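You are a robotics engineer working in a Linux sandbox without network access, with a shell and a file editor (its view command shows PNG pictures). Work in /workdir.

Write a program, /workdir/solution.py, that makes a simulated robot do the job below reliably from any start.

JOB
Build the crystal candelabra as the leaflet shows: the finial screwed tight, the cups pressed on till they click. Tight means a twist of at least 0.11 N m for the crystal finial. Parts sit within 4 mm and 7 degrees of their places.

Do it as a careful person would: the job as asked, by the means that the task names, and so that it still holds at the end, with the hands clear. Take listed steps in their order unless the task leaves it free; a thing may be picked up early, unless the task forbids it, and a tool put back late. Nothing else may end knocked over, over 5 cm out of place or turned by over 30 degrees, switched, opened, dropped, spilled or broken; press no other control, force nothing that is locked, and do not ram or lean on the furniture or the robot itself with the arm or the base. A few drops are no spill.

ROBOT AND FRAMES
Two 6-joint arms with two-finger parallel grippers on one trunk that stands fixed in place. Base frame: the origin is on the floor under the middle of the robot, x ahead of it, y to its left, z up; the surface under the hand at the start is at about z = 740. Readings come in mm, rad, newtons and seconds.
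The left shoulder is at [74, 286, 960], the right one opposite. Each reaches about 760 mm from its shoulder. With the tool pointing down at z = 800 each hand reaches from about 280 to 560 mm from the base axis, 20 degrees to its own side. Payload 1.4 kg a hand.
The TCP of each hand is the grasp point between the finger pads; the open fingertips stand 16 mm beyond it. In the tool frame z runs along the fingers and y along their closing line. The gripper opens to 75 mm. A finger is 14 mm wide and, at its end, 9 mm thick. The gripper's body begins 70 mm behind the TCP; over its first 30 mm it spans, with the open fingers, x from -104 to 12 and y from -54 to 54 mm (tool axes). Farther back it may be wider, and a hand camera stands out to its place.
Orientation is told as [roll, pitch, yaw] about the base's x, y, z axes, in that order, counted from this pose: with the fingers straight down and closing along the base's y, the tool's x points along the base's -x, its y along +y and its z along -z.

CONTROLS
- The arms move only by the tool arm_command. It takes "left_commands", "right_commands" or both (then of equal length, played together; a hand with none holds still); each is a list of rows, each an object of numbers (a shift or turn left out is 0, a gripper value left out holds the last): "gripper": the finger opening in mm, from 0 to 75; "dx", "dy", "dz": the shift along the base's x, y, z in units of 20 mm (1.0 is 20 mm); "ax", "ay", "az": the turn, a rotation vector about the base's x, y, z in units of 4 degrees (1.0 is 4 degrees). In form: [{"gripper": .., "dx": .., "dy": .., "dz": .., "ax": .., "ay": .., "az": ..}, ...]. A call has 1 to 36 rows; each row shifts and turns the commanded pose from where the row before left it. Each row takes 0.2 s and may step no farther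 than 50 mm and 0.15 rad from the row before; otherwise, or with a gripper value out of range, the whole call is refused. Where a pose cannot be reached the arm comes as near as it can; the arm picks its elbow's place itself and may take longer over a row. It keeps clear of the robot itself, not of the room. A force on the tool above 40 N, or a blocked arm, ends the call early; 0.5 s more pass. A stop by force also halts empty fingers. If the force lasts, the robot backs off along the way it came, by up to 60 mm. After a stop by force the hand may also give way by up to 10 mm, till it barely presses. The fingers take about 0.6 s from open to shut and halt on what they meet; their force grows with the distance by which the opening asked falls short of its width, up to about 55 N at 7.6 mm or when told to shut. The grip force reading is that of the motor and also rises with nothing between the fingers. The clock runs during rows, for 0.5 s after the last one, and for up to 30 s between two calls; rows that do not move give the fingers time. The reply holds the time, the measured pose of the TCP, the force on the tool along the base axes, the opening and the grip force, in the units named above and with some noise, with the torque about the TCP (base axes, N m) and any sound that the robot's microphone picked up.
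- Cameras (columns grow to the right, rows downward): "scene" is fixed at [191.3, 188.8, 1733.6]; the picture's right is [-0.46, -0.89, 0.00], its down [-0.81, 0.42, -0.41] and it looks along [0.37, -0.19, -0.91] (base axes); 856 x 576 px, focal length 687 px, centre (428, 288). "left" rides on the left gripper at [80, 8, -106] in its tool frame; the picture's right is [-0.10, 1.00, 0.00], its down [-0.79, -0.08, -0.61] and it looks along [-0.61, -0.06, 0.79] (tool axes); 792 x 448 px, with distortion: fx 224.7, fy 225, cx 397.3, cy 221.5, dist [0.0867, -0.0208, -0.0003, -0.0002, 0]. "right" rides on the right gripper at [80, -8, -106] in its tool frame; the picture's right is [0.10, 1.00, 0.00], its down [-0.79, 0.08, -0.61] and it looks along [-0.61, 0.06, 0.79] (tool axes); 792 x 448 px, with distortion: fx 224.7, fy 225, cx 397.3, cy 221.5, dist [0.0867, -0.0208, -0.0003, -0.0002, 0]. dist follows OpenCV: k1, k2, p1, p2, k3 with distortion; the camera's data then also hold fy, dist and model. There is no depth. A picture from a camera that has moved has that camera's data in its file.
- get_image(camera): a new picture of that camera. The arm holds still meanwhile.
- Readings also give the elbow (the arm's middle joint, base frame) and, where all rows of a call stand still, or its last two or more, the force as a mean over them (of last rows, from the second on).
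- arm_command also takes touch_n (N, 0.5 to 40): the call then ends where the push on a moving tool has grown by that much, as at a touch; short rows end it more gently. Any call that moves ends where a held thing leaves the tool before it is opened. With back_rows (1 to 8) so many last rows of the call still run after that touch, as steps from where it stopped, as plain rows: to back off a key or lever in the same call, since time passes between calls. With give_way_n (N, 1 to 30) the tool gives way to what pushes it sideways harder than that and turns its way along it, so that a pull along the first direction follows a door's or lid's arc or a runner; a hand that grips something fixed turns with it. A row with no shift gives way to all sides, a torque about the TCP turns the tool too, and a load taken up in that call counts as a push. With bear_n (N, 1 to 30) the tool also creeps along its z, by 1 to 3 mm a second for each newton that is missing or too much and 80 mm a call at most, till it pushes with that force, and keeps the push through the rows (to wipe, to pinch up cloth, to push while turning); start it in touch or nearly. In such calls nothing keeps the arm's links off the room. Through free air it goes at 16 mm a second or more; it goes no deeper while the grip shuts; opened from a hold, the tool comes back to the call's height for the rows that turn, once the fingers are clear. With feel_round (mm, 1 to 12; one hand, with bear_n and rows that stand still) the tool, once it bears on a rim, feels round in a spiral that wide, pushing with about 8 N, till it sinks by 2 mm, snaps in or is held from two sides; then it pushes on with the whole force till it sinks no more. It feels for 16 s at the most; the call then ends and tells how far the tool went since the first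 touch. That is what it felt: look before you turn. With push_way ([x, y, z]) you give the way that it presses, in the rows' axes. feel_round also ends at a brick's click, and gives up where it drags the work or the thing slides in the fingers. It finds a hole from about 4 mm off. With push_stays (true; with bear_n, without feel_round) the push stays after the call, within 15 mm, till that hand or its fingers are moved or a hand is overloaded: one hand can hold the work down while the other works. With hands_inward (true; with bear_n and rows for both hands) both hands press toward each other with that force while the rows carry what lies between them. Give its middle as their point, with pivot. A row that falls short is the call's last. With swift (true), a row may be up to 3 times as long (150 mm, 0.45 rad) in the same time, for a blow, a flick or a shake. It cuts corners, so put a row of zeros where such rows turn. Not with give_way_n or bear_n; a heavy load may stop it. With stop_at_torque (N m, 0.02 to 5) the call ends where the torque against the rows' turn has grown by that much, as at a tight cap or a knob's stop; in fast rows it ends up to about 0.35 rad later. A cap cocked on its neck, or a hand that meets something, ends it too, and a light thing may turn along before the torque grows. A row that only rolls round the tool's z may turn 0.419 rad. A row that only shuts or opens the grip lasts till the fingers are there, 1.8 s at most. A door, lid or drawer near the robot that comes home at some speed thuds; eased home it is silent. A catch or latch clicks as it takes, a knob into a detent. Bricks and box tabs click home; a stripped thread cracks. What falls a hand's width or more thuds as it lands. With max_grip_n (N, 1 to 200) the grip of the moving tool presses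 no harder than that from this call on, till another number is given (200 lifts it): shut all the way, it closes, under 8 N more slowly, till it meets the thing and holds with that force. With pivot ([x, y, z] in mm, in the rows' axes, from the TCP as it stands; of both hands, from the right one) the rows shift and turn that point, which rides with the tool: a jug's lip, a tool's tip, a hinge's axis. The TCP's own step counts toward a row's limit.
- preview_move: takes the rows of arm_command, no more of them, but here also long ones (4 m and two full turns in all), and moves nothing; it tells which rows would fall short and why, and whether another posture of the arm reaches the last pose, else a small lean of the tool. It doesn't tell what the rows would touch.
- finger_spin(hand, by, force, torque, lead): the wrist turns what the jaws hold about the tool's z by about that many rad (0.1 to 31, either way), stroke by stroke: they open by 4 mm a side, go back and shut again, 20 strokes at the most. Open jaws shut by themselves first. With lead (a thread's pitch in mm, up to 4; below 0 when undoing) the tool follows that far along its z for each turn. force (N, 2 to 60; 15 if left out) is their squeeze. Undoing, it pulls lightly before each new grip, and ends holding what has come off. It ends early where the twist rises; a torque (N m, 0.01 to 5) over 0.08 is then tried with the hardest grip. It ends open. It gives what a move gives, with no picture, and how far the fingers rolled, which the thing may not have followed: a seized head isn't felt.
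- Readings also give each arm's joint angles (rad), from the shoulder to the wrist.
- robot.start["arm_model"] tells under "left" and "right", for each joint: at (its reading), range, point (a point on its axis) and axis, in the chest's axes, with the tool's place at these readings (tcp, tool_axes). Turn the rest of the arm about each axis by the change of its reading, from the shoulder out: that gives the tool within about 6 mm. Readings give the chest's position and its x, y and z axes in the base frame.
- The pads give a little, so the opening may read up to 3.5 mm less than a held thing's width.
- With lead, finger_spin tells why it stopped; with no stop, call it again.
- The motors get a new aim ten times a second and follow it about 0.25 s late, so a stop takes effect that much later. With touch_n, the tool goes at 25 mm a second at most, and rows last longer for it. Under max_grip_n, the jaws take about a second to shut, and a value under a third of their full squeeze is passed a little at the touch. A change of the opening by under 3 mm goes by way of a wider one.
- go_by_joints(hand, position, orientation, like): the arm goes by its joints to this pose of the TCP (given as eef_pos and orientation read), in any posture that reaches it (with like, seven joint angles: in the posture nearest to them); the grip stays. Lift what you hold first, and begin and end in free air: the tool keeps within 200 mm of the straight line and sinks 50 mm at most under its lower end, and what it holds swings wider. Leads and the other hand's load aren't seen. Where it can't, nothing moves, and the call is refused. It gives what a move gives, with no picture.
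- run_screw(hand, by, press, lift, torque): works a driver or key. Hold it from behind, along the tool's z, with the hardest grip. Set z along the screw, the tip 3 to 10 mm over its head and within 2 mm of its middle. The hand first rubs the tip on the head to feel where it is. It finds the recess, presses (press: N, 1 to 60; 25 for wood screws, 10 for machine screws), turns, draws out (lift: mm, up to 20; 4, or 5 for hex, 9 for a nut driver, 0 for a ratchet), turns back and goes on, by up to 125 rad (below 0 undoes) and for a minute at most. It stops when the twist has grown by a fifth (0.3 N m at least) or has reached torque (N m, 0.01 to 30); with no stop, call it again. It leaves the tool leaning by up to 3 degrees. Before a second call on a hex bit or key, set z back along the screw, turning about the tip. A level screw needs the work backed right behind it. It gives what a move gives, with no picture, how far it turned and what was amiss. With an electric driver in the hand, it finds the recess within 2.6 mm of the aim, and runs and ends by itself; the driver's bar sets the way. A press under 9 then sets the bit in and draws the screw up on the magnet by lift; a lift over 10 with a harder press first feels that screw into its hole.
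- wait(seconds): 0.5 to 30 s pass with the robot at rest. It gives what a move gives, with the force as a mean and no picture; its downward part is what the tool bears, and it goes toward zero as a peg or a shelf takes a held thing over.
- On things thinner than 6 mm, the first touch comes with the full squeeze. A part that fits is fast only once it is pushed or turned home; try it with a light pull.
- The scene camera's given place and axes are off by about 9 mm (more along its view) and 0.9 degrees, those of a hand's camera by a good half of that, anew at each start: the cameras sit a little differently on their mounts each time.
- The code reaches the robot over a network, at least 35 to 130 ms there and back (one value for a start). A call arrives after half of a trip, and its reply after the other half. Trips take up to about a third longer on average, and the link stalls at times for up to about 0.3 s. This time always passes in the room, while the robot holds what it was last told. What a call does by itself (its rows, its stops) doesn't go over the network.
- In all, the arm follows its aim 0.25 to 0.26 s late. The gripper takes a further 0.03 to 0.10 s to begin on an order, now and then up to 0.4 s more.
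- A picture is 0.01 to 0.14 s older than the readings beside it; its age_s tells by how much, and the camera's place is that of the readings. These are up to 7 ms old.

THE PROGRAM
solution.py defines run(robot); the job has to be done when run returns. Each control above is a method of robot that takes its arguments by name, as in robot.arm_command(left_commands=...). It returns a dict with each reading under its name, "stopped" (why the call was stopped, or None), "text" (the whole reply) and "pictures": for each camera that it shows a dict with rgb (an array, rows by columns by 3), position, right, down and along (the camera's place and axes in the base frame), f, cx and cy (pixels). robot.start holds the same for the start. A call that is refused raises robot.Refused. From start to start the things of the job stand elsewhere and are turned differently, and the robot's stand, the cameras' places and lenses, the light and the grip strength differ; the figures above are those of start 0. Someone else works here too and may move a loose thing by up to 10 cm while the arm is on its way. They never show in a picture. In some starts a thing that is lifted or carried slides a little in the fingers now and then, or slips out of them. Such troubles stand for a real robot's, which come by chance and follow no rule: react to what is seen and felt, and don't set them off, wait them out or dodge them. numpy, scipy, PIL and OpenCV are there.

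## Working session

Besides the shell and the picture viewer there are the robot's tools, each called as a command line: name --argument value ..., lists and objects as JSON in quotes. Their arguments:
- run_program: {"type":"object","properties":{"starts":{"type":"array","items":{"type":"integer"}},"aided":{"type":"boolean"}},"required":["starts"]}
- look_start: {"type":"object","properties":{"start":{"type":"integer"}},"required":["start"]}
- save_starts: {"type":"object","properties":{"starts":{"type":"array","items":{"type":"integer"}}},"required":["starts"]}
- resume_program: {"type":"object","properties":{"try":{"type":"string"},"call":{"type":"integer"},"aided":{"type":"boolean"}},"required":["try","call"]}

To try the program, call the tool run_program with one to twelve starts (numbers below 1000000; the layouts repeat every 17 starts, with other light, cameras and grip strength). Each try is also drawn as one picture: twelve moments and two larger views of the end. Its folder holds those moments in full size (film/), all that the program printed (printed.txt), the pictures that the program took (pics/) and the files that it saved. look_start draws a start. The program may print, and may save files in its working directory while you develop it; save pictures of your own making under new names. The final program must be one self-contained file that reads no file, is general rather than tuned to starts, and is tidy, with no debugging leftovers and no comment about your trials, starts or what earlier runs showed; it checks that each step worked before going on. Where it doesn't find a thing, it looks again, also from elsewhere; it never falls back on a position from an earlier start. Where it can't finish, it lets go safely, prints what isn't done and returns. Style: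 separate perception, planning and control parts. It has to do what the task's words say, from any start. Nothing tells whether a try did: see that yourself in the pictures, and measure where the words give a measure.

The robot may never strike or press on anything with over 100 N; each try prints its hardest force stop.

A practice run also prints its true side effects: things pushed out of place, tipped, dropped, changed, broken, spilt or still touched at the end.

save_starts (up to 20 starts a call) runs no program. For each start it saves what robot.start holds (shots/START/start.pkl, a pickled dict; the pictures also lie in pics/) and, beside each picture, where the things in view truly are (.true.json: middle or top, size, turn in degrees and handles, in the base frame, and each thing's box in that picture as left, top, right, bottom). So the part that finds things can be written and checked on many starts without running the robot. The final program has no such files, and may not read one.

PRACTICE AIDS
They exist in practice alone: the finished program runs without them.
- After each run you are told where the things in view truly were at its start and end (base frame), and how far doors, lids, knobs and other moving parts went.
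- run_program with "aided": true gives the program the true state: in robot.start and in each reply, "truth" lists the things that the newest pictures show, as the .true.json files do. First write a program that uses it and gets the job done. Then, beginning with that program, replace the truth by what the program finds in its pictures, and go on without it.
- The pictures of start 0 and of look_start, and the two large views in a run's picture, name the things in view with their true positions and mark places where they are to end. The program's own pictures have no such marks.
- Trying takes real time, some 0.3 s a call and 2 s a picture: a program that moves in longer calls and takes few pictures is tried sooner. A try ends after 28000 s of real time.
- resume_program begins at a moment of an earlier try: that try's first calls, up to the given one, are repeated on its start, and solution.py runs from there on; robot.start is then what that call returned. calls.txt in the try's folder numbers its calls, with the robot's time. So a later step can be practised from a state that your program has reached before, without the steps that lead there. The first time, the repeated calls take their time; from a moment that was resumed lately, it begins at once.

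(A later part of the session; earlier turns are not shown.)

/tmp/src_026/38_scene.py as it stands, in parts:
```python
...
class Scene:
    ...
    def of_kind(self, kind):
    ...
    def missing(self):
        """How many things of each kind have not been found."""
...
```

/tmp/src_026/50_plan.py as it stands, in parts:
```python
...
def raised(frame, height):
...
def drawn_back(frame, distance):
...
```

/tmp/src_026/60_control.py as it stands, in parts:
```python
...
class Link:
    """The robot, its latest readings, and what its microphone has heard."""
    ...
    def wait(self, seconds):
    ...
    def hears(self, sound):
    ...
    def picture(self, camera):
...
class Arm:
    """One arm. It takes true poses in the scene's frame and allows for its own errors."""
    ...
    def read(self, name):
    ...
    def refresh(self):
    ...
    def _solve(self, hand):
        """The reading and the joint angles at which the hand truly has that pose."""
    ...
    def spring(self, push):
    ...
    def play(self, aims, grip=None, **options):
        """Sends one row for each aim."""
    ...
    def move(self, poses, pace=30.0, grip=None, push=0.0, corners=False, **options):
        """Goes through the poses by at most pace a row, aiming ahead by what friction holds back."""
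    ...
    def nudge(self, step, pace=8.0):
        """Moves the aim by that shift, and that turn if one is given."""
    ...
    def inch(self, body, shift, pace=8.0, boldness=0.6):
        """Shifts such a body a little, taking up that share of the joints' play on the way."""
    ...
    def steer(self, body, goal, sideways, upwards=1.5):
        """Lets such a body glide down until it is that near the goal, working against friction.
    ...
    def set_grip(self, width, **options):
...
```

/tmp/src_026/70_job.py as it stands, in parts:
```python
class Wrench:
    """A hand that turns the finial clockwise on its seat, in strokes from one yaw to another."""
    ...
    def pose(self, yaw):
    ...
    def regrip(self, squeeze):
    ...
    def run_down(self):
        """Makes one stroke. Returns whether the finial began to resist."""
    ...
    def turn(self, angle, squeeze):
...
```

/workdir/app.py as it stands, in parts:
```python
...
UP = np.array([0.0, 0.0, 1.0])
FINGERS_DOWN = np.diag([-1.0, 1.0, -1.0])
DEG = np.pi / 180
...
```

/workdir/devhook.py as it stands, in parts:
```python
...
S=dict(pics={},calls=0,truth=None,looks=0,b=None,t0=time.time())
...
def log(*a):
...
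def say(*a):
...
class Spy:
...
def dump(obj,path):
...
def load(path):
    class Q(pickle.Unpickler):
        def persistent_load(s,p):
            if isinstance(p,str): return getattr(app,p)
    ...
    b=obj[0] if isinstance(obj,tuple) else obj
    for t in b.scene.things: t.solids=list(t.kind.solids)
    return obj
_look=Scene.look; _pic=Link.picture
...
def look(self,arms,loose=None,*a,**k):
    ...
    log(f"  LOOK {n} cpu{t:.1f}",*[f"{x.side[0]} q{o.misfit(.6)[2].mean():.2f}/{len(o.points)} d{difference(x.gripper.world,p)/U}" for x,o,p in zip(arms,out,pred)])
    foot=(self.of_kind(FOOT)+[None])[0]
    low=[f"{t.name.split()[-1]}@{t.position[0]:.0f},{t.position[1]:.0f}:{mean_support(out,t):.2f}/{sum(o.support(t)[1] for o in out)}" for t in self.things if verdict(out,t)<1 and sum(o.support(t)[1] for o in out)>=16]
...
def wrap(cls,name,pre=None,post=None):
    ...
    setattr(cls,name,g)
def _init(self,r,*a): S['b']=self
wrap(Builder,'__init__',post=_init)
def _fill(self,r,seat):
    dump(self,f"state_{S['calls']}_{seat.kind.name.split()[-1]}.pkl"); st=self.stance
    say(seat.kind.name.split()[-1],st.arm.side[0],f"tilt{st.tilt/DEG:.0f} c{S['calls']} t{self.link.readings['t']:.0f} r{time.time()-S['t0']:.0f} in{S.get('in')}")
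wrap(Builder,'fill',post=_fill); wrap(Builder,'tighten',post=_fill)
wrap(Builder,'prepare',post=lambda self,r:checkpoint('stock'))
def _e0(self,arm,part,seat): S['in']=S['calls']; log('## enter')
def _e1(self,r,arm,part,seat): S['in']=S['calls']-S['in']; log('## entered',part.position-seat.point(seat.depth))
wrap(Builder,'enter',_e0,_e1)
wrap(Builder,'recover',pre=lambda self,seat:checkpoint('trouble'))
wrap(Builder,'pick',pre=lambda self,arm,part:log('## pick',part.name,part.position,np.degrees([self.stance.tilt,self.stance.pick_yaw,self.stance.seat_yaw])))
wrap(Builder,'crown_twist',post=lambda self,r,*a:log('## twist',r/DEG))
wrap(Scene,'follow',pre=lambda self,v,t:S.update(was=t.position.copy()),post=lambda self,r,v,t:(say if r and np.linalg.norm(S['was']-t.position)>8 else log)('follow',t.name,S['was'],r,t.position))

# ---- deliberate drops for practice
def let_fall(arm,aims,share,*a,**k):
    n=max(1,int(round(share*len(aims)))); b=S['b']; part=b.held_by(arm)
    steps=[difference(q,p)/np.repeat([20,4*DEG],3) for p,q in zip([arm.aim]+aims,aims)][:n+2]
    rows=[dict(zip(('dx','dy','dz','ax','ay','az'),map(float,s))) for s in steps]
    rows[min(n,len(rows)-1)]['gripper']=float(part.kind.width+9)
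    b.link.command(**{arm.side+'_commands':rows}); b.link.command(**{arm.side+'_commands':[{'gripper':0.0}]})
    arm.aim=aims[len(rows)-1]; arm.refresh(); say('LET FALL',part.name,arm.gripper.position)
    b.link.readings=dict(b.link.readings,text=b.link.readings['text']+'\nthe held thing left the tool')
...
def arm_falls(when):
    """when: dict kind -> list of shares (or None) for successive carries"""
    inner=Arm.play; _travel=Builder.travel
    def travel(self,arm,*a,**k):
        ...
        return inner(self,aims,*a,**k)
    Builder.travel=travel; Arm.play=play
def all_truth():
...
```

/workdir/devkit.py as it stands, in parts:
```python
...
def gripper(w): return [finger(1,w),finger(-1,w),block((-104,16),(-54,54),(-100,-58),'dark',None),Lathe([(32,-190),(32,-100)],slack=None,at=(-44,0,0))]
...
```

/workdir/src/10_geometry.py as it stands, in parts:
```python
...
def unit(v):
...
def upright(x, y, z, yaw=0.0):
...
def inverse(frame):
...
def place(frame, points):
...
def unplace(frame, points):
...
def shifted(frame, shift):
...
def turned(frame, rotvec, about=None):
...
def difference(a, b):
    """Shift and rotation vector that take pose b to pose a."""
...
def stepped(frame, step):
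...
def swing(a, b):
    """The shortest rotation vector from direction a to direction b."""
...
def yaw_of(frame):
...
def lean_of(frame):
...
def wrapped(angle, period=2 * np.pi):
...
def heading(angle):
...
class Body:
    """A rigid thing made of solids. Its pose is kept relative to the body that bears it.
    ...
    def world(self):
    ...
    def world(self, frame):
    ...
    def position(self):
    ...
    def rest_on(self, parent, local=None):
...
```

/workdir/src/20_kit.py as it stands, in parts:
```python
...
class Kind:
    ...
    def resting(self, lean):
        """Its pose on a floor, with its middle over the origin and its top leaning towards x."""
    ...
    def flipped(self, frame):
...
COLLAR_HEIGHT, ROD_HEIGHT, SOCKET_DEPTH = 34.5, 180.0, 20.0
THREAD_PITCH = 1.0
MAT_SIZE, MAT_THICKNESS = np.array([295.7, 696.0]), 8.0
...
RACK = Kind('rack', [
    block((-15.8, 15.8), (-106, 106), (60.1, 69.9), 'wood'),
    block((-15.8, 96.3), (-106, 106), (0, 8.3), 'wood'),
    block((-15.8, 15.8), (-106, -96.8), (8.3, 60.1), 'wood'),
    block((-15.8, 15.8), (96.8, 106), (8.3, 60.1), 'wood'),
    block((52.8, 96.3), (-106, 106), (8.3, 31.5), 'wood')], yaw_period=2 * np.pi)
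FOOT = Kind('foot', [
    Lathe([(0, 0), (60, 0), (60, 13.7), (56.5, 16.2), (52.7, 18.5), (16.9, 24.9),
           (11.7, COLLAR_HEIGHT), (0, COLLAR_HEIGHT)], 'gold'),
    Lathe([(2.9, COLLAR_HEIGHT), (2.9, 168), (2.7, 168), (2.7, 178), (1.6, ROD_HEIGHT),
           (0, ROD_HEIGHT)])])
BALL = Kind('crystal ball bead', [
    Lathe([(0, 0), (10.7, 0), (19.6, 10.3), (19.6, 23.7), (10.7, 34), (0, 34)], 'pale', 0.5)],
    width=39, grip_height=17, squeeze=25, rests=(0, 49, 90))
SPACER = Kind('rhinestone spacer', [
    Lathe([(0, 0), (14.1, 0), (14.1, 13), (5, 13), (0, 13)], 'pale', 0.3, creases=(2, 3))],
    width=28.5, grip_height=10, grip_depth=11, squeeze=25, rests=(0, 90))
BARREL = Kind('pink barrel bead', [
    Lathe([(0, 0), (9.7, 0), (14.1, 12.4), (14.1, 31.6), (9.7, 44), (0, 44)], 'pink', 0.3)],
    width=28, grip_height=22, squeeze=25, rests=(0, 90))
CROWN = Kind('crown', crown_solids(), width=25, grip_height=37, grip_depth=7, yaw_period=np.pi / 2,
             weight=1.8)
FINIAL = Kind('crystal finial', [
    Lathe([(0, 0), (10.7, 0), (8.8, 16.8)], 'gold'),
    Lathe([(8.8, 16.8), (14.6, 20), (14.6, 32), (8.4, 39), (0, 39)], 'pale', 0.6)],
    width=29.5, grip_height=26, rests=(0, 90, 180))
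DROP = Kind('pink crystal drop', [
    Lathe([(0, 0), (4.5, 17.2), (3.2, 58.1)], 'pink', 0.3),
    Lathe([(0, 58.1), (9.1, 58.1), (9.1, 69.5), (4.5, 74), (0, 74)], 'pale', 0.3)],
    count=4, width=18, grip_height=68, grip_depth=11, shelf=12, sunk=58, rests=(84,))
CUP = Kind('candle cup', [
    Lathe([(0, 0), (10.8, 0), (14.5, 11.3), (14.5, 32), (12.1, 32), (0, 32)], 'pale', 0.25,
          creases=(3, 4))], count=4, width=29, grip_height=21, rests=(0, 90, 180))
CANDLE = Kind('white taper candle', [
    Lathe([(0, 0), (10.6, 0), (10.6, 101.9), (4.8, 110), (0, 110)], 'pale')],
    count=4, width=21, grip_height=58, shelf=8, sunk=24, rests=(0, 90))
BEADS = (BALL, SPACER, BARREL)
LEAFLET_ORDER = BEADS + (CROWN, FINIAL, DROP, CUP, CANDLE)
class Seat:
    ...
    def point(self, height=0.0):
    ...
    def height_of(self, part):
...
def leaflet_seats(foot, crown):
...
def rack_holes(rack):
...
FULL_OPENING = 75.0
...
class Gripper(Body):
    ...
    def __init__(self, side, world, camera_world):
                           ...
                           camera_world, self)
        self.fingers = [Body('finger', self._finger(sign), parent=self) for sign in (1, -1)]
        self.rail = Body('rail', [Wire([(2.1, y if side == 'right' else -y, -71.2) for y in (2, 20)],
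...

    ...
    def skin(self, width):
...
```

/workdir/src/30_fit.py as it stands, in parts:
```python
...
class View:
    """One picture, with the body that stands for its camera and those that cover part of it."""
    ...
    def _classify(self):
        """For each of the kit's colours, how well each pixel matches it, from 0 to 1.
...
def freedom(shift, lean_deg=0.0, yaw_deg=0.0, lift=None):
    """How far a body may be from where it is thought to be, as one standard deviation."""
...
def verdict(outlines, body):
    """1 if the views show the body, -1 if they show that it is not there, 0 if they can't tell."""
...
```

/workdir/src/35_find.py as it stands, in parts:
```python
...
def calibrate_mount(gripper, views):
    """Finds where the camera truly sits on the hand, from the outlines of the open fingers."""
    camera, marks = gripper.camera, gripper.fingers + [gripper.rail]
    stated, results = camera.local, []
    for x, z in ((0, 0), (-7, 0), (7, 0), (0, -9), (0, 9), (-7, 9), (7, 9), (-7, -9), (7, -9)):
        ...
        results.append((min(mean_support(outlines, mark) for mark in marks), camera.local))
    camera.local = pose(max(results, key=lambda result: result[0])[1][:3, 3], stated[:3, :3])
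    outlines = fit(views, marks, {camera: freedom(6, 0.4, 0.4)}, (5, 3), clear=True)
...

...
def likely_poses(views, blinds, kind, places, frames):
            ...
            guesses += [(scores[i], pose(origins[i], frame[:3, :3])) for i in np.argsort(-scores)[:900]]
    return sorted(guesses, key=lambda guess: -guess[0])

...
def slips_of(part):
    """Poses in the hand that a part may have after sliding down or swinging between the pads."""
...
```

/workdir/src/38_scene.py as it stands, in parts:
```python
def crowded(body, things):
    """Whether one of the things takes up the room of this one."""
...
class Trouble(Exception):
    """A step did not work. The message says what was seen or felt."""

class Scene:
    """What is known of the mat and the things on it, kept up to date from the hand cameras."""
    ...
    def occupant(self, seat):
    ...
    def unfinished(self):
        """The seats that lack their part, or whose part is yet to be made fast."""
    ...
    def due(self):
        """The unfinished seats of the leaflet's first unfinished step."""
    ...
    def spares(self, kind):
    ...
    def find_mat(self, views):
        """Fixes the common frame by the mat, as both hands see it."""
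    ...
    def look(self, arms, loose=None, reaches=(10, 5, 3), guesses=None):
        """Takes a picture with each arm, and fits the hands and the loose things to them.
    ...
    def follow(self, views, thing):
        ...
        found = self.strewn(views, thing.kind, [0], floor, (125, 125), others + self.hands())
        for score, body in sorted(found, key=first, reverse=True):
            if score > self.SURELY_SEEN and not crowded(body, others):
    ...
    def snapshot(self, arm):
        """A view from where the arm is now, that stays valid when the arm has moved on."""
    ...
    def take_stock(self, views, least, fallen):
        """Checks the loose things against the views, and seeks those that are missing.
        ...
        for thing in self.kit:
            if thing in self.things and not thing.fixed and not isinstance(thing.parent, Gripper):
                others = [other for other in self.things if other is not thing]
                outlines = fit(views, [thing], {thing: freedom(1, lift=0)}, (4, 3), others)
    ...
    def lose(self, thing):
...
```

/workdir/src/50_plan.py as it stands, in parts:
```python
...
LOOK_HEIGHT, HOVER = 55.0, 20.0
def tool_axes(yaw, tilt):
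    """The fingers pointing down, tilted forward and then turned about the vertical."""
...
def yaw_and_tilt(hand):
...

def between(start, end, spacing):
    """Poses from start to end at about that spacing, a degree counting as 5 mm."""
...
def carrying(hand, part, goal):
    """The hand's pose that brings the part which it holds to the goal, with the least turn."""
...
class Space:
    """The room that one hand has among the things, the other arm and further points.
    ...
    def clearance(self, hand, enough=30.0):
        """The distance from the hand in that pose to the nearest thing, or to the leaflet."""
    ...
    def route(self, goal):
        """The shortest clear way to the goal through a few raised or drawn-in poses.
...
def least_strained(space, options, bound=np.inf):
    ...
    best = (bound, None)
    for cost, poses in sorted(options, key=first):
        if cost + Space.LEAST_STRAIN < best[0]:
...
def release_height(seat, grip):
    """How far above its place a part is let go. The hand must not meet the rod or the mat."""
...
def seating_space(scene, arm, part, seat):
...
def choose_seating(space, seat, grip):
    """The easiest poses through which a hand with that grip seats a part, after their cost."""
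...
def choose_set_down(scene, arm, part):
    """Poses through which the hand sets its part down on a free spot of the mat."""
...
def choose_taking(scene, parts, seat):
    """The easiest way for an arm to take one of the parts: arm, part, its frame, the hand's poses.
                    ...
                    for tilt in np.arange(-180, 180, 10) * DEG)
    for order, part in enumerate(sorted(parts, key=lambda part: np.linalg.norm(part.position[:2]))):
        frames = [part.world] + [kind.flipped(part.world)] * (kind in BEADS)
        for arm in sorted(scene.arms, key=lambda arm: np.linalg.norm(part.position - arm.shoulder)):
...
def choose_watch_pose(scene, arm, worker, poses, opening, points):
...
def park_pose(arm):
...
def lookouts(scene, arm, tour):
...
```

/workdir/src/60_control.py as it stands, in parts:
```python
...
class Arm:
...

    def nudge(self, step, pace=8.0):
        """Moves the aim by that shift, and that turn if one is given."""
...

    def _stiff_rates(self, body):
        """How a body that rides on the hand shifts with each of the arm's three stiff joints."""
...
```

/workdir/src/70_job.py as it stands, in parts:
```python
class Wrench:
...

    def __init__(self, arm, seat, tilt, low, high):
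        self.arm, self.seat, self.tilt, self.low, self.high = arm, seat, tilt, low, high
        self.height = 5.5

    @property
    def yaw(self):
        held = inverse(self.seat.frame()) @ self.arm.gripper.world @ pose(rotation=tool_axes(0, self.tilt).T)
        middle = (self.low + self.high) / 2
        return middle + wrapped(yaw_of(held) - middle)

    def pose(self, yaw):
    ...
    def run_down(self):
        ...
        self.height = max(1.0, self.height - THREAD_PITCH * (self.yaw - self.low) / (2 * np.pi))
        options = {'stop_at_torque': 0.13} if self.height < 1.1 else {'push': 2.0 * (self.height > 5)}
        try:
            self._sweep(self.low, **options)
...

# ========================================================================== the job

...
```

```bash
cd /workdir && grep "entered" runs/026_start1/dev.log; python3 - <<'EOF'
p='src/70_job.py'; s=open(p).read()
a=s.index('# ========================================================================== the job')
head=s[:a]
head=head.replace('''    def __init__(self, arm, seat, tilt, low, high):
        self.arm, self.seat, self.tilt, self.low, self.high = arm, seat, tilt, low, high
        self.height = 5.5

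    @property
    def yaw(self):
        held = inverse(self.seat.frame()) @ self.arm.gripper.world @ pose(rotation=tool_axes(0, self.tilt).T)
        middle = (self.low + self.high) / 2
        return middle + wrapped(yaw_of(held) - middle)
''','''    def __init__(self, arm, seat, tilt, height, low, high):
        self.arm, self.seat, self.tilt, self.low, self.high = arm, seat, tilt, low, high
        self.height, self.strokes = float(np.clip(height - 0.5, 1, THREAD_LENGTH)), 0

    @property
    def yaw(self):
        yaw = yaw_and_tilt(inverse(self.seat.frame()) @ self.arm.gripper.world)[0]
        middle = (self.low + self.high) / 2
        return middle + wrapped(yaw - middle)
''')
head=head.replace('''        options = {'stop_at_torque': 0.13} if self.height < 1.1 else {'push': 2.0 * (self.height > 5)}
''','''        self.strokes += 1
        options = {'stop_at_torque': 0.13} if self.height < 1.1 else {'push': 2.0 * (self.strokes < 3)}
''')
body='''class Handler:
    """Moves the hands about the scene: to look, to take a part and to set it down again."""

    def __init__(self, robot):
        self.link = Link(robot)
        self.arms = [Arm(self.link, side) for side in ('left', 'right')]
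        self.scene = Scene(self.link, self.arms)
        self.worker, self.tours = self.arms[0], 0

    def other(self, arm):
        return self.arms[arm is self.arms[0]]

    def held_by(self, arm):
        return next((thing for thing in self.scene.things if thing.parent is arm.gripper), None)

    def travel(self, arm, goal, grip=None, ask_way=True):
        """Moves the hand through free air, once the other one has made way if need be."""
        if grip is None and np.abs(difference(goal, arm.gripper.world) / freedom(9, 2, 2)).max() < 1:
            return
        try:
            way = Space(self.scene, arm, None if grip is None else max(grip, arm.width)).route(goal)
        except Trouble:
            if not ask_way:
                raise
            self.park(self.other(arm), ask_way=False)
            return self.travel(arm, goal, grip, ask_way=False)
        part = self.held_by(arm)
        arm.move(way, 26 if part else 40, grip, -part.kind.weight if part else 0, corners=True)

    def park(self, arm, ask_way=True):
        self.travel(arm, park_pose(arm), ask_way=ask_way)

    def approach(self, arm, poses, grip=None):
        """Goes to the first of the poses, with the other hand clear of them all."""
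        space = Space(self.scene, arm, leave=self.scene.things)
        if min(space.clearance(hand) for hand in poses) < 8:
            self.park(self.other(arm))
        self.travel(arm, poses[0], grip)

    def watch(self, worker, poses, opening, points):
        """Sends the other hand to where its camera sees the points."""
        watcher = self.other(worker)
        hand = choose_watch_pose(self.scene, watcher, worker, poses, opening, points)
        self.travel(watcher, hand, FULL_OPENING if watcher.width < 70 else None)

    def get_bearings(self):
        """Calibrates the cameras on the fingers and finds the mat, if need be from other places."""
        pictures = self.link.readings['pictures']
        for attempt in range(4):
            views = [View(pictures[arm.side], arm.gripper.camera) for arm in self.arms]
            fits = [calibrate_mount(arm.gripper, [view]) for arm, view in zip(self.arms, views)]
            if min(fits) > 0.5 - 0.05 * attempt and self.scene.find_mat(views):
                return
            for arm in self.arms:
                arm.move([turned(park_pose(arm), (0, 6 * DEG * attempt, 0))], grip=FULL_OPENING)
            pictures = {arm.side: self.link.picture(arm.side) for arm in self.arms}
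        raise Impasse('the fingers and the mat are not made out')

    def search(self):
        """Looks over the mat from one place after another, until nothing is missing."""
        for least in (0.42, 0.36, 0.33, Scene.SEEN):
            views = []
            for arm in self.arms:
                for hand in lookouts(self.scene, arm, self.tours):
                    self.travel(arm, hand, None if self.held_by(arm) else 20)
                    views.append(self.scene.snapshot(arm))
            self.scene.take_stock(views, least, fallen=self.tours > 0)
            self.tours += 1
            if not self.scene.missing:
                return

    def observe(self, part, slip, arms=None):
        """Looks how the part lies in the hand or on its seat, and how the candelabra stands."""
        foot, crown = self.scene.foot, self.scene.crown
        loose = {foot: freedom(1, 0.25, lift=0),
                 part: freedom(slip, 0.3 * slip, slip if part.kind.yaw_period else 0)}
        if crown.parent is foot and part is not crown:
            loose[crown] = freedom(0.4, 0.4, 2)
        guesses = {part: slips_of(part)} if isinstance(part.parent, Gripper) else None
        outlines = self.scene.look(arms or self.arms, loose, guesses=guesses)
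        for thing in loose if arms is None else ():
            if thing is not part and verdict(outlines, thing) < 0:
                self.scene.lose(thing)
                raise Trouble(f'the {thing.name} is not seen where it was')
        return verdict(outlines, part)

    def grasp(self, parts, seat):
        """Closes a hand on one of the parts. Returns the part and the way in which it lifts out."""
        arm, part, frame, poses = choose_taking(self.scene, parts, seat)
        self.worker, kind = arm, part.kind
        self.approach(arm, poses, kind.width + 20)
        self.locate(arm, part)
        if kind in BEADS and frame[:3, 2] @ part.world[:3, 2] < 0:
            part.world = kind.flipped(part.world)
        change = np.linalg.norm(difference(part.world, frame) * np.repeat([1, 40], 3))
        if change > 12:
            raise Trouble(f'the {part.name} has been moved')
        grip = part.world @ inverse(frame) @ poses[-1]
        way = unit(poses[0][:3, 3] - poses[-1][:3, 3])
        arm.move([shifted(grip, 35 * way), raised(grip, 6)], 14)
        arm.steer(arm.gripper, grip[:3, 3], 1.8, 1.8)
        arm.set_grip(0, max_grip_n=kind.squeeze)
        if abs(arm.width - kind.width) > 5:
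            self.scene.lose(part)
            raise Trouble(f'the fingers closed to {arm.width} mm on the {part.name}')
        part.rest_on(arm.gripper, centred(inverse(arm.gripper.world) @ part.world, kind))
        return part, way

    def locate(self, arm, part):
        """Takes a close look at a part that is about to be taken."""
        kind, lying = part.kind, abs(part.world[2, 2]) < 0.97
        slack = freedom(4, 0, 6 if lying else 3 if kind.yaw_period else 0,
                        lift=3 if part.parent in (self.scene.foot, self.scene.crown) else 0)
        guesses = None
        if part.parent is None and len(kind.rests) > 1 and self.tours > 1:
            guesses = {part: topplings_of(part)}
        if verdict(self.scene.look([arm], {part: slack}, (16, 8, 3), guesses), part) < 1:
            self.scene.lose(part)
            raise Trouble(f'the {part.name} is not seen where it was')

    def pick_up(self, parts, seat):
        in_rack = [part for part in parts if part.parent is self.scene.rack]
        part, way = self.grasp(parts, seat)
        arm, lift = self.worker, 25 + part.kind.sunk * (part in in_rack)
        arm.move([shifted(arm.gripper.world, way * lift / max(way[2], 0.5))], 10, push=-part.kind.weight)
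        if self.observe(part, 2.5, [arm]) < 0:
            raise Trouble(f'the {part.name} is not seen in the hand')
        return part

    def set_down(self, arm, part):
        """Puts a part on the mat. It is sought anew after that, for it may settle either way."""
        poses = choose_set_down(self.scene, arm, part)
        self.approach(arm, poses)
        self.observe(part, 2.5, [arm])
        lowest = place(poses[1] @ part.local, part.kind.skin)[:, 2].min()
        low = raised(poses[1], max(0, self.scene.level + 1 - lowest))
        arm.move([low], 8, push=-part.kind.weight)
        arm.set_grip(part.kind.width + 12)
        self.scene.lose(part)
        arm.move([drawn_back(low, 45)], 16)

    def withdraw(self, seat):
        """Gets the working hand clear after a step has failed, with its part if it still has it."""
        arm = self.worker
        self.link.wait(0.5)
        arm.refresh()
        part = self.held_by(arm)
        if part and arm.width > 0.4 * part.kind.width:
            rise = seat.depth + HOVER - seat.height_of(part)
            if rise > 0 and np.hypot(*unplace(seat.frame(), part.position)[:2]) < 15:
                arm.move([raised(arm.gripper.world, rise)], 8, push=-part.kind.weight)
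            return
        if part:
            self.scene.lose(part)
        if arm.width < seat.kind.width + 8:
            arm.set_grip(seat.kind.width + 12)
        space = Space(self.scene, arm)
        if space.clearance(arm.gripper.world) < 15 or space.height(arm.gripper.world) < 35:
            arm.move([drawn_back(arm.gripper.world, 45)], 16)


# ========================================================================== the job


class Builder(Handler):
    """Takes the leaflet's steps one by one, checks each, and tries again what did not work."""

    TRIES_A_STEP, TRIES_IN_ALL = 9, 70

    def __init__(self, robot):
        super().__init__(robot)
        self.seat = self.scene.seats[0]

    def build(self):
        self.get_bearings()
        failures = 0
        for _ in range(self.TRIES_IN_ALL):
            try:
                if failures:
                    self.recover(failures)
                elif not self.tours or not self.scene.due():
                    self.search()
                if not self.scene.due():
                    return
                self.seat = max(self.scene.due(), key=lambda seat: np.linalg.norm(seat.point()[:2]))
                self.complete(self.seat)
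                failures = 0
            except Trouble as trouble:
                print(f'A step did not work: {trouble}.')
                failures += 1
                if failures == self.TRIES_A_STEP:
                    break
        raise Impasse('too many steps did not work')

    def recover(self, failures):
        """Clears up after a failed step. After several, the part is taken afresh."""
        self.withdraw(self.seat)
        part = self.held_by(self.worker)
        if part and failures % 4 == 0:
            self.set_down(self.worker, part)
        if self.scene.missing or failures % 3 == 0:
            self.search()

    def complete(self, seat):
        """Brings a part to the seat, unless one sits there loosely, and makes it fast."""
        if seat.bearer not in self.scene.things:
            raise Impasse(f'the {seat.bearer.name} is not found')
        part = self.scene.occupant(seat)
        if part:
            self.grasp([part], seat)
        else:
            part = self.fetch(seat)
            self.align(self.worker, part, seat)
            self.link.heard = []
            self.enter(self.worker, part, seat)
        finish = {CUP: self.press, FINIAL: self.tighten}.get(seat.kind, self.slide)
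        finish(self.worker, part, seat)
        self.let_go(self.worker, part, seat)

    def fetch(self, seat):
        """Carries a part over the seat. One that is held the wrong way is set down and taken anew."""
        for _ in range(4):
            part = self.held_by(self.worker)
            if not part and not self.scene.spares(seat.kind):
                self.search()
                if not self.scene.spares(seat.kind):
                    raise Impasse(f'no {seat.kind.name} is found')
            part = part or self.pick_up(self.scene.spares(seat.kind), seat)
            arm = self.worker
            space = seating_space(self.scene, arm, part, seat)
            poses = choose_seating(space, seat, inverse(part.local))[1] if part.kind is seat.kind else None
            if poses:
                points = np.array([seat.point(seat.depth + height) + 8 * heading(angle)
                                   for height in np.linspace(-10, 25, 8) for angle in range(6)])
                self.watch(arm, [poses[0], *poses[-2:], arm.gripper.world], part.kind.width + 12, points)
                self.travel(arm, poses[0])
                return part
            self.set_down(arm, part)
            self.search()
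        raise Trouble(f'no grip on the {seat.kind.name} suits its place')

    def align(self, arm, part, seat):
        """Brings the part that the hand holds to just over where it enters its seat."""
        if self.observe(part, 2.5) < 1:
            raise Trouble(f'the {part.name} is not seen in the hand')
        goal = carrying(arm.gripper.world, part, seat.frame(seat.depth + 13))
        arm.move([goal], 8, push=-part.kind.weight)
        arm.steer(part, seat.point(seat.depth + 7), 2, 2.5)
        if self.observe(part, 1) < 1:
            raise Trouble(f'the {part.name} is not seen in the hand')

    def enter(self, arm, part, seat):
        """Lowers the part into the mouth of its seat. On the rim, it feels round with a light touch."""
        arm.steer(part, seat.point(seat.depth + 3), 0.6, 2.2)
        offsets = [np.zeros(3)] * 8 + [(1.4 + 0.08 * k) * heading(0.55 * k) for k in range(20)]
        for k, offset in enumerate(offsets):
            sideways = (seat.point(seat.depth) + offset - part.position) * (1, 1, 0)
            arm.inch(part, sideways - 3 * UP * (k < 6), boldness=0.5)
            if seat.height_of(part) < seat.depth - 3.5:
                return
        raise Trouble(f'the {part.name} does not enter')

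    def slide(self, arm, part, seat):
        """Lowers the part that has entered its seat as far as the hand can go along."""
        low, height = release_height(seat, inverse(part.local)), seat.height_of(part)
        for goal in np.linspace(height, low, int(np.ceil(max(height - low, 0) / 32)) + 1)[1:]:
            arm.move([carrying(arm.gripper.world, part, seat.frame(goal))], 7, push=-part.kind.weight)
            if seat.height_of(part) > goal + 9:
                break

    def press(self, arm, part, seat):
        """Presses a cup on its pin, harder and harder until it has clicked."""
        rest = arm.aim
        for push in (3, 6, 9, 12):
            arm.play(between(arm.aim, stepped(rest, arm.spring(push)), 8))
            part.fixed = self.link.hears('snap') or self.link.hears('click')
            if part.fixed and push > 5:
                break
        if part.fixed:
            self.assign(part, seat)
        arm.play(between(arm.aim, rest, 14))
        if not part.fixed:
            raise Trouble('the cup does not click')

    def assign(self, part, seat):
        if part.parent is not seat.bearer:
            yaw = yaw_of(inverse(seat.frame()) @ part.world)
            part.rest_on(seat.bearer, seat.local @ upright(0, 0, 0, yaw))

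    def let_go(self, arm, part, seat):
        arm.set_grip(part.kind.width + 12)
        self.assign(part, seat)
        arm.move([drawn_back(arm.gripper.world, 45)], 16)
        if self.observe(part, 1.5) < 1 and not part.fixed:
            self.scene.lose(part)
            raise Trouble(f'the {part.name} is not seen in its place')

    def tighten(self, arm, part, seat):
        """Turns the finial down stroke by stroke, until the whole candelabra turns along.

        The felt holds the foot with about twice the twist that the finial needs. A hand that lies
        too flat for that leaves the finial loose on the rod, to be taken anew.
        """
        tilt, height = yaw_and_tilt(inverse(part.local))[1], seat.height_of(part)
        if tilt > 52 * DEG:
            return part.rest_on(seat.bearer, raised(seat.local, THREAD_LENGTH))
        self.assign(part, seat)
        space = Space(self.scene, arm, Wrench.OPENING, [part], other_arm=False)
        wrench = Wrench(arm, seat, tilt, height, *stroke_range(space, seat, tilt))
        poses = [wrench.pose(yaw) for yaw in np.linspace(wrench.low, wrench.high, 5)]
        self.watch(arm, poses, Wrench.OPENING, place(self.scene.crown.world, CROWN.skin[::40]))
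        while wrench.strokes < 12 + 2 * np.pi * THREAD_LENGTH / THREAD_PITCH / (wrench.high - wrench.low) * 1.5:
            if wrench.run_down() and self.cinch(wrench):
                part.fixed = True
                return
        raise Trouble('the finial does not get tight')

    def crown_twist(self, watcher, widely):
        """Looks how far the crown is turned against the mat."""
        foot, crown = self.scene.foot, self.scene.crown
        guesses = [crown.local @ upright(0, 0, 0, yaw * DEG) for yaw in range(-10, -90, -10)]
        loose = {foot: freedom(1.5, 0.25, lift=0), crown: freedom(0.3, 0.3, 4)}
        self.scene.look([watcher], loose, guesses={crown: guesses} if widely else None)
        return yaw_of(crown.local)

    def cinch(self, wrench):
        """Turns on gently until the crown has gone along and its arms lie along the mat."""
        watcher = self.other(wrench.arm)
        before = self.crown_twist(watcher, True)
        wrench.regrip(40)
        step, spent = 12 * DEG, 0.0
        while spent < 75 * DEG:
            wrench.turn(step, 40)
            twist = self.crown_twist(watcher, step > 8 * DEG)
            if abs(wrapped(twist - before, np.pi / 2)) < 2.5 * DEG:
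                step, spent = 3.5 * DEG, spent + step
            elif abs(wrapped(twist, np.pi / 2)) < 5 * DEG:
                return True
            else:
                step, spent = min(twist % (np.pi / 2), 40 * DEG), spent + 5 * DEG
        return False

    def stand_down(self):
        """Lets go of whatever a hand still has, and takes both hands clear of the work."""
        steps = [lambda: self.withdraw(self.seat)] * bool(self.scene.unfinished())
        steps += [lambda: self.held_by(self.worker) and self.set_down(self.worker, self.held_by(self.worker))]
        steps += [lambda arm=arm: self.park(arm) for arm in (self.worker, self.other(self.worker))]
        for step in steps if self.scene.mat else ():
            try:
                step()
            except Trouble as trouble:
                print(f'While clearing away: {trouble}.')


def run(robot):
    builder = Builder(robot)
    try:
        builder.build()
    except Impasse as impasse:
        print(f'Stopping: {impasse}.')
    builder.stand_down()
    left = [seat.kind.name for seat in builder.scene.unfinished()]
    print('Not done: ' + ', '.join(left) + '.' if left else 'The candelabra is built.')
'''
open(p,'w').write(head+body)

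p='src/20_kit.py'; s=open(p).read()
s=s.replace("THREAD_PITCH = 1.0","THREAD_PITCH, THREAD_LENGTH = 1.0, 5.5")
s=s.replace("        self.fingers = [Body('finger'","        self.stated_mount = self.camera.local\n        self.fingers = [Body('finger'")
open(p,'w').write(s)

p='src/35_find.py'; s=open(p).read()
s=s.replace("stated, results = camera.local, []","stated, results = gripper.stated_mount, []").replace("key=lambda result: result[0]","key=first").replace("key=lambda guess: -guess[0]","key=first, reverse=True")
s+='''

def topplings_of(part):
    """Other poses in which a part on the floor could be resting at the same place."""
    kind, axis = part.kind, part.world[:3, 2]
    middle = place(part.world, UP * kind.height / 2)
    floor = upright(*middle[:2], place(part.world, kind.skin)[:, 2].min(), np.arctan2(axis[1], axis[0]))
    if kind.height > 4 * kind.radius:
        return [turned(part.world, UP * np.pi, middle)]
    return [floor @ upright(0, 0, 0, yaw) @ kind.resting(lean) for lean in kind.rests
            for yaw in np.arange(0, 360 if np.sin(lean) > 0.1 else 1, 45) * DEG]
'''
open(p,'w').write(s)

p='src/38_scene.py'; s=open(p).read()
s=s.replace('''class Scene:''','''class Impasse(Exception):
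    """There is no way on."""


class Scene:''')
s=s.replace('''            if thing in self.things and not thing.fixed and not isinstance(thing.parent, Gripper):
''','''            held = isinstance(thing.parent, Gripper) or (thing.kind in BEADS and thing.parent is self.foot)
            if thing in self.things and not thing.fixed and not held:
''')
open(p,'w').write(s)

p='src/50_plan.py'; s=open(p).read()
s=s.replace('''def between(''','''def centred(held, kind):
    """A part's pose in the tool frame once the closing fingers have lined it up between them."""
    middle = place(held, UP * kind.grip_height)
    held = turned(held, swing(held[:3, 2], held[:3, 2] * (1, 0, 1)), middle)
    return shifted(held, middle * (0, -1, 0))


def between(''')
s=s.replace("    for order, part in enumerate(sorted(parts, key=lambda part: np.linalg.norm(part.position[:2]))):\n","    parts = sorted(parts, key=lambda part: np.linalg.norm(part.position[:2]) + 1000 * lean_of(part.world))\n    for order, part in enumerate(parts):\n")
open(p,'w').write(s)
p='src/60_control.py'; s=open(p).read()
a=s.index('    def nudge('); b=s.index('    def _stiff_rates')
s=s[:a]+s[b:]
open(p,'w').write(s)

p='devhook.py'; s=open(p).read()
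a=s.index('def _init(self'); b=s.index('# ---- deliberate')
s=s[:a]+'''def _init(self,r,*a): S['b']=self
wrap(Builder,'__init__',post=_init)
def _fill(self,r,seat):
    dump(self,f"state_{S['calls']}_{seat.kind.name.split()[-1]}.pkl")
    say(seat.kind.name.split()[-1],self.worker.side[0],f"t{S.get('tilt',0):.0f} c{S['calls']} {self.link.readings['t']:.0f}s in{S.get('in')}")
wrap(Builder,'complete',post=_fill)
def _stock(self,r,views,least,fallen): log('## stock',[t.name for t in self.missing],[(t.name.split()[-1],t.position.round().tolist(),round(lean_of(t.world)/DEG)) for t in S['missing'] if t not in self.missing])
def _stock0(self,views,least,fallen):
    S['missing']=list(self.missing); keep=[(v.rgb,v.colours) for v in views]
    for v in views: v.rgb=v.rgb.astype(np.uint8); v.colours=None
    dump((S['b'],views,least,fallen,S['truth']),f"looks/stock_{S['calls']}.pkl")
    for v,k in zip(views,keep): v.rgb,v.colours=k
wrap(Scene,'take_stock',_stock0,_stock)
def _e0(self,arm,part,seat): S['in']=S['calls']; S['tilt']=yaw_and_tilt(inverse(part.local))[1]/DEG; log('## enter')
def _e1(self,r,arm,part,seat): S['in']=S['calls']-S['in']; log('## entered',part.position-seat.point(seat.depth))
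wrap(Builder,'enter',_e0,_e1)
wrap(Builder,'recover',pre=lambda self,n:dump(self,f"state_{S['calls']}_trouble.pkl"))
wrap(Handler,'locate',pre=lambda self,arm,part:log('## pick',part.name,part.position,'lean',round(lean_of(part.world)/DEG),arm.side,np.degrees(yaw_and_tilt(arm.gripper.world))))
wrap(Handler,'set_down',pre=lambda self,arm,part:say('set down',part.name,'held at',round(yaw_and_tilt(inverse(part.local))[1]/DEG)))
wrap(Builder,'crown_twist',post=lambda self,r,*a:log('## twist',r/DEG))
wrap(Scene,'follow',pre=lambda self,v,t:S.update(was=t.position.copy()),post=lambda self,r,v,t:(say if r and np.linalg.norm(S['was']-t.position)>8 else log)('follow',t.name,S['was'],r,t.position))

'''+s[b:]
s=s.replace("foot=(self.of_kind(FOOT)+[None])[0]","foot=self.foot if self.foot in self.things else None")
s=s.replace("_travel=Builder.travel","_travel=Handler.travel").replace("Builder.travel=travel","Handler.travel=travel")
s=s.replace('''    for t in b.scene.things: t.solids=list(t.kind.solids)
''','''    if 'kit' not in b.scene.__dict__:
        sc=b.scene; old=sc.__dict__.pop('things'); sc.kit=list(old); sc.missing=[]; sc.refuted=[]
        for k in (FOOT,RACK)+LEAFLET_ORDER:
            for _ in range(k.count-sum(t.kind is k for t in old)): sc.kit.append(k.body(np.eye(4))); sc.missing.append(sc.kit[-1])
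        sc.kit.sort(key=lambda t:((FOOT,RACK)+LEAFLET_ORDER).index(t.kind))
        sc.foot,sc.rack,sc.crown=(next(t for t in sc.kit if t.kind is k) for k in (FOOT,RACK,CROWN))
        sc.seats,sc.holes=leaflet_seats(sc.foot,sc.crown),rack_holes(sc.rack); b.worker=b.arms[1]; b.tours=1; b.seat=sc.seats[0]
        for t in sc.kit: t.fixed=t.kind in (FINIAL,CUP) and t.parent in (sc.foot,sc.crown)
    for t in b.scene.kit: t.solids=list(t.kind.solids)
''')
s=s.replace("        def persistent_load(s,p):","        def find_class(s,m,n): return type('Stance',(),{}) if n=='Stance' else super().find_class(m,n)\n        def persistent_load(s,p):")
s+='''
def teleport(arm,hand):
    reading,angles=arm._solve(hand); assert angles is not None
    rd=arm.link.readings=dict(arm.link.readings); s=arm.side
    rd[s+'_eef_pos']=reading[:3,3]; rd[s+'_orientation']=Rotation.from_matrix(reading[:3,:3]@FINGERS_DOWN).as_euler('xyz')
    q=np.array(rd[s+'_joint angles'],float); q[arm.chain.used]=angles; rd[s+'_joint angles']=q; arm.aim=reading; arm.refresh()
def revive(views):
    for v in views: v.rgb=v.rgb.astype(np.float32); v.colours=v._classify()
    return views
'''
open(p,'w').write(s)
EOF
export OMP_NUM_THREADS=1 OPENBLAS_NUM_THREADS=1; python3 build.py dev; cat > t13.py <<'EOF'
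# offline: plan the handling of a part lying anywhere
from devhook import *
def fake_move(self,poses,pace=30,grip=None,push=0,corners=False,**k):
    for h in poses:
        for g in between(self.gripper.world,h,60):
            if self._solve(g)[1] is None: raise Trouble('unreachable in move')
            teleport(self,g)
    if grip is not None: self.set_grip(grip)
def fake_grip(self,w,**k):
    self.link.readings[self.side+'_width']=w if w else S['kind'].width; self.refresh()
Arm.move=fake_move; Arm.set_grip=fake_grip; Arm.steer=lambda self,b,goal,*a:teleport(self,shifted(self.gripper.world,goal-b.position))
Handler.locate=lambda *a:None; Handler.observe=lambda *a:1
story=[]
def search(self):
    for p in list(self.scene.missing):
        k=p.kind; a=p.world[:3,2]; lean=min(list(k.rests)+([np.pi-r for r in k.rests] if k in BEADS else []),key=lambda r:abs(r-lean_of(p.world))); c=place(p.world,UP*k.height/2)
        p.world=upright(c[0],c[1],self.scene.level,np.arctan2(a[1],a[0]))@k.resting(lean); self.scene.missing.remove(p)
        story.append(f'rest{lean/DEG:.0f}@{c[0]:.0f},{c[1]:.0f},az{np.arctan2(a[1],a[0])/DEG:.0f}')
    for arm in self.arms: self.park(arm)
Handler.search=search; app.print=lambda *a:None
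import devhook; devhook.say=devhook.log=lambda *a:None
_ct=choose_taking
def ct(sc,parts,seat):
    r=_ct(sc,parts,seat); y,t=np.degrees(yaw_and_tilt(r[3][-1])); story.append(f"{r[0].side[0]}(y{y:.0f},t{t:.0f},th{yaw_and_tilt(inverse(r[2])@r[3][-1])[1]/DEG:.0f}{',back' if abs(r[3][0][2,3]-r[3][-1][2,3])<40 else ''})"); return r
app.choose_taking=ct
def case(kind,lean,x,y,az):
    f={BALL:'8_stock',SPACER:'37_bead',BARREL:'67_spacer',FINIAL:'127_crown',DROP:'329_drop'}.get(kind,'372_trouble')
    b=S['b']=load(f'runs/026_start1/state_{f}.pkl'); sc=b.scene; S['kind']=kind; story.clear()
    def fill(k,keep):
        for s in sorted([s for s in sc.seats if s.kind is k],key=lambda s:-np.linalg.norm(s.point()[:2]))[:4-keep]:
            p=min(sc.spares(k),key=lambda t:np.linalg.norm(t.position[:2])); p.rest_on(s.bearer,s.local); p.fixed=k is CUP
    if kind is CUP: fill(CUP,1)
    if kind is CANDLE: fill(CUP,0); fill(CANDLE,1)
    for arm in b.arms: teleport(arm,park_pose(arm))
    p=sc.spares(kind)[0]; p.rest_on(None); p.world=upright(x,y,sc.level,az*DEG)@kind.resting(lean*DEG)
    if crowded(p,[t for t in sc.things if t is not p]): return None
    t=time.process_time()
    try: b.fetch(max(sc.due(),key=lambda s:np.linalg.norm(s.point()[:2]))); r='OK  '
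    except (Trouble,Impasse) as e: r='FAIL'; story.append(str(e))
    print(r,kind.name.split()[-1],lean,(x,y),'az',az,'cpu%.0f'%(time.process_time()-t),*story,flush=True); return r
if __name__=='__main__':
    case(CUP,0,443,-76,0)
    for kind,lean in ((CUP,90),(DROP,84),(CANDLE,90),(FINIAL,90),(BARREL,90)):
        for az in (0,90,180,-90): case(kind,lean,430,-150*(-1 if kind in BEADS else 1)+(-60 if kind in BEADS else 0),az)
    case(CUP,180,430,-150,0); case(FINIAL,180,400,-150,0)
EOF
python3 t13.py
```

```text
## entered [ 0.5 -0.1 -6.8]
## entered [-0.2 -0.4 -3.5]
## entered [ 1.5 -0.4 -7.2]
## entered [-0.1  0.9 -4. ]
## entered [ 0.4 -0.5 -4.2]
## entered [-1.1 -0.5 -8.5]
## entered [-0.6  0.3 -6. ]
## entered [ 0.1 -0.5 -4.2]
## entered [-0.1  0.1 -5.8]
OK   cup 0 (443, -76) az 0 cpu2 r(y42,t50,th50)
OK   cup 90 (430, -150) az 0 cpu2 r(y-0,t-0,th90,back)
OK   cup 90 (430, -150) az 90 cpu2 r(y90,t50,th140) rest90@387,-183,az20 r(y20,t-0,th90)
OK   cup 90 (430, -150) az 180 cpu3 r(y-0,t50,th-40) rest0@386,-303,az130 r(y-0,t30,th30)
OK   cup 90 (430, -150) az -90 cpu3 r(y-90,t-30,th60)
FAIL drop 84 (430, -150) az 90 cpu0 no hand can take the pink crystal drop
FAIL drop 84 (430, -150) az -90 cpu0 no hand can take the pink crystal drop
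OK   candle 90 (430, -150) az 0 cpu2 r(y-0,t-0,th90,back)
OK   candle 90 (430, -150) az 90 cpu2 r(y90,t-0,th90,back)
OK   candle 90 (430, -150) az 180 cpu2 r(y-0,t50,th-40) rest90@386,-303,az130 r(y-50,t-10,th-100) rest90@386,-303,az80 r(y80,t-35,th55)
OK   candle 90 (430, -150) az -90 cpu2 r(y-90,t-35,th55)
FAIL finial 90 (430, -150) az 90 cpu0 no hand can take the crystal finial
FAIL finial 90 (430, -150) az -90 cpu0 no hand can take the crystal finial
OK   bead 90 (430, 90) az 0 cpu1 l(y-0,t-0,th90)
OK   bead 90 (430, 90) az 90 cpu2 l(y-90,t10,th100) rest90@389,257,az-7 l(y-7,t-10,th80)
OK   bead 90 (430, 90) az 180 cpu1 l(y-0,t-0,th90)
OK   bead 90 (430, 90) az -90 cpu2 l(y-90,t10,th100) rest90@389,257,az-7 l(y-7,t-10,th80)
OK   cup 180 (430, -150) az 0 cpu4 r(y-86,t-30,th150) rest90@387,-183,az20 r(y20,t-0,th90)
FAIL finial 180 (400, -150) az 0 cpu8 r(y132,t-30,th150) rest90@387,-103,az31 r(y31,t50,th140) rest90@387,-103,az31 r(y31,t50,th140) rest90@387,-103,az31 r(y31,t50,th140) rest90@387,-103,az31 no grip on the crystal finial suits its place
```

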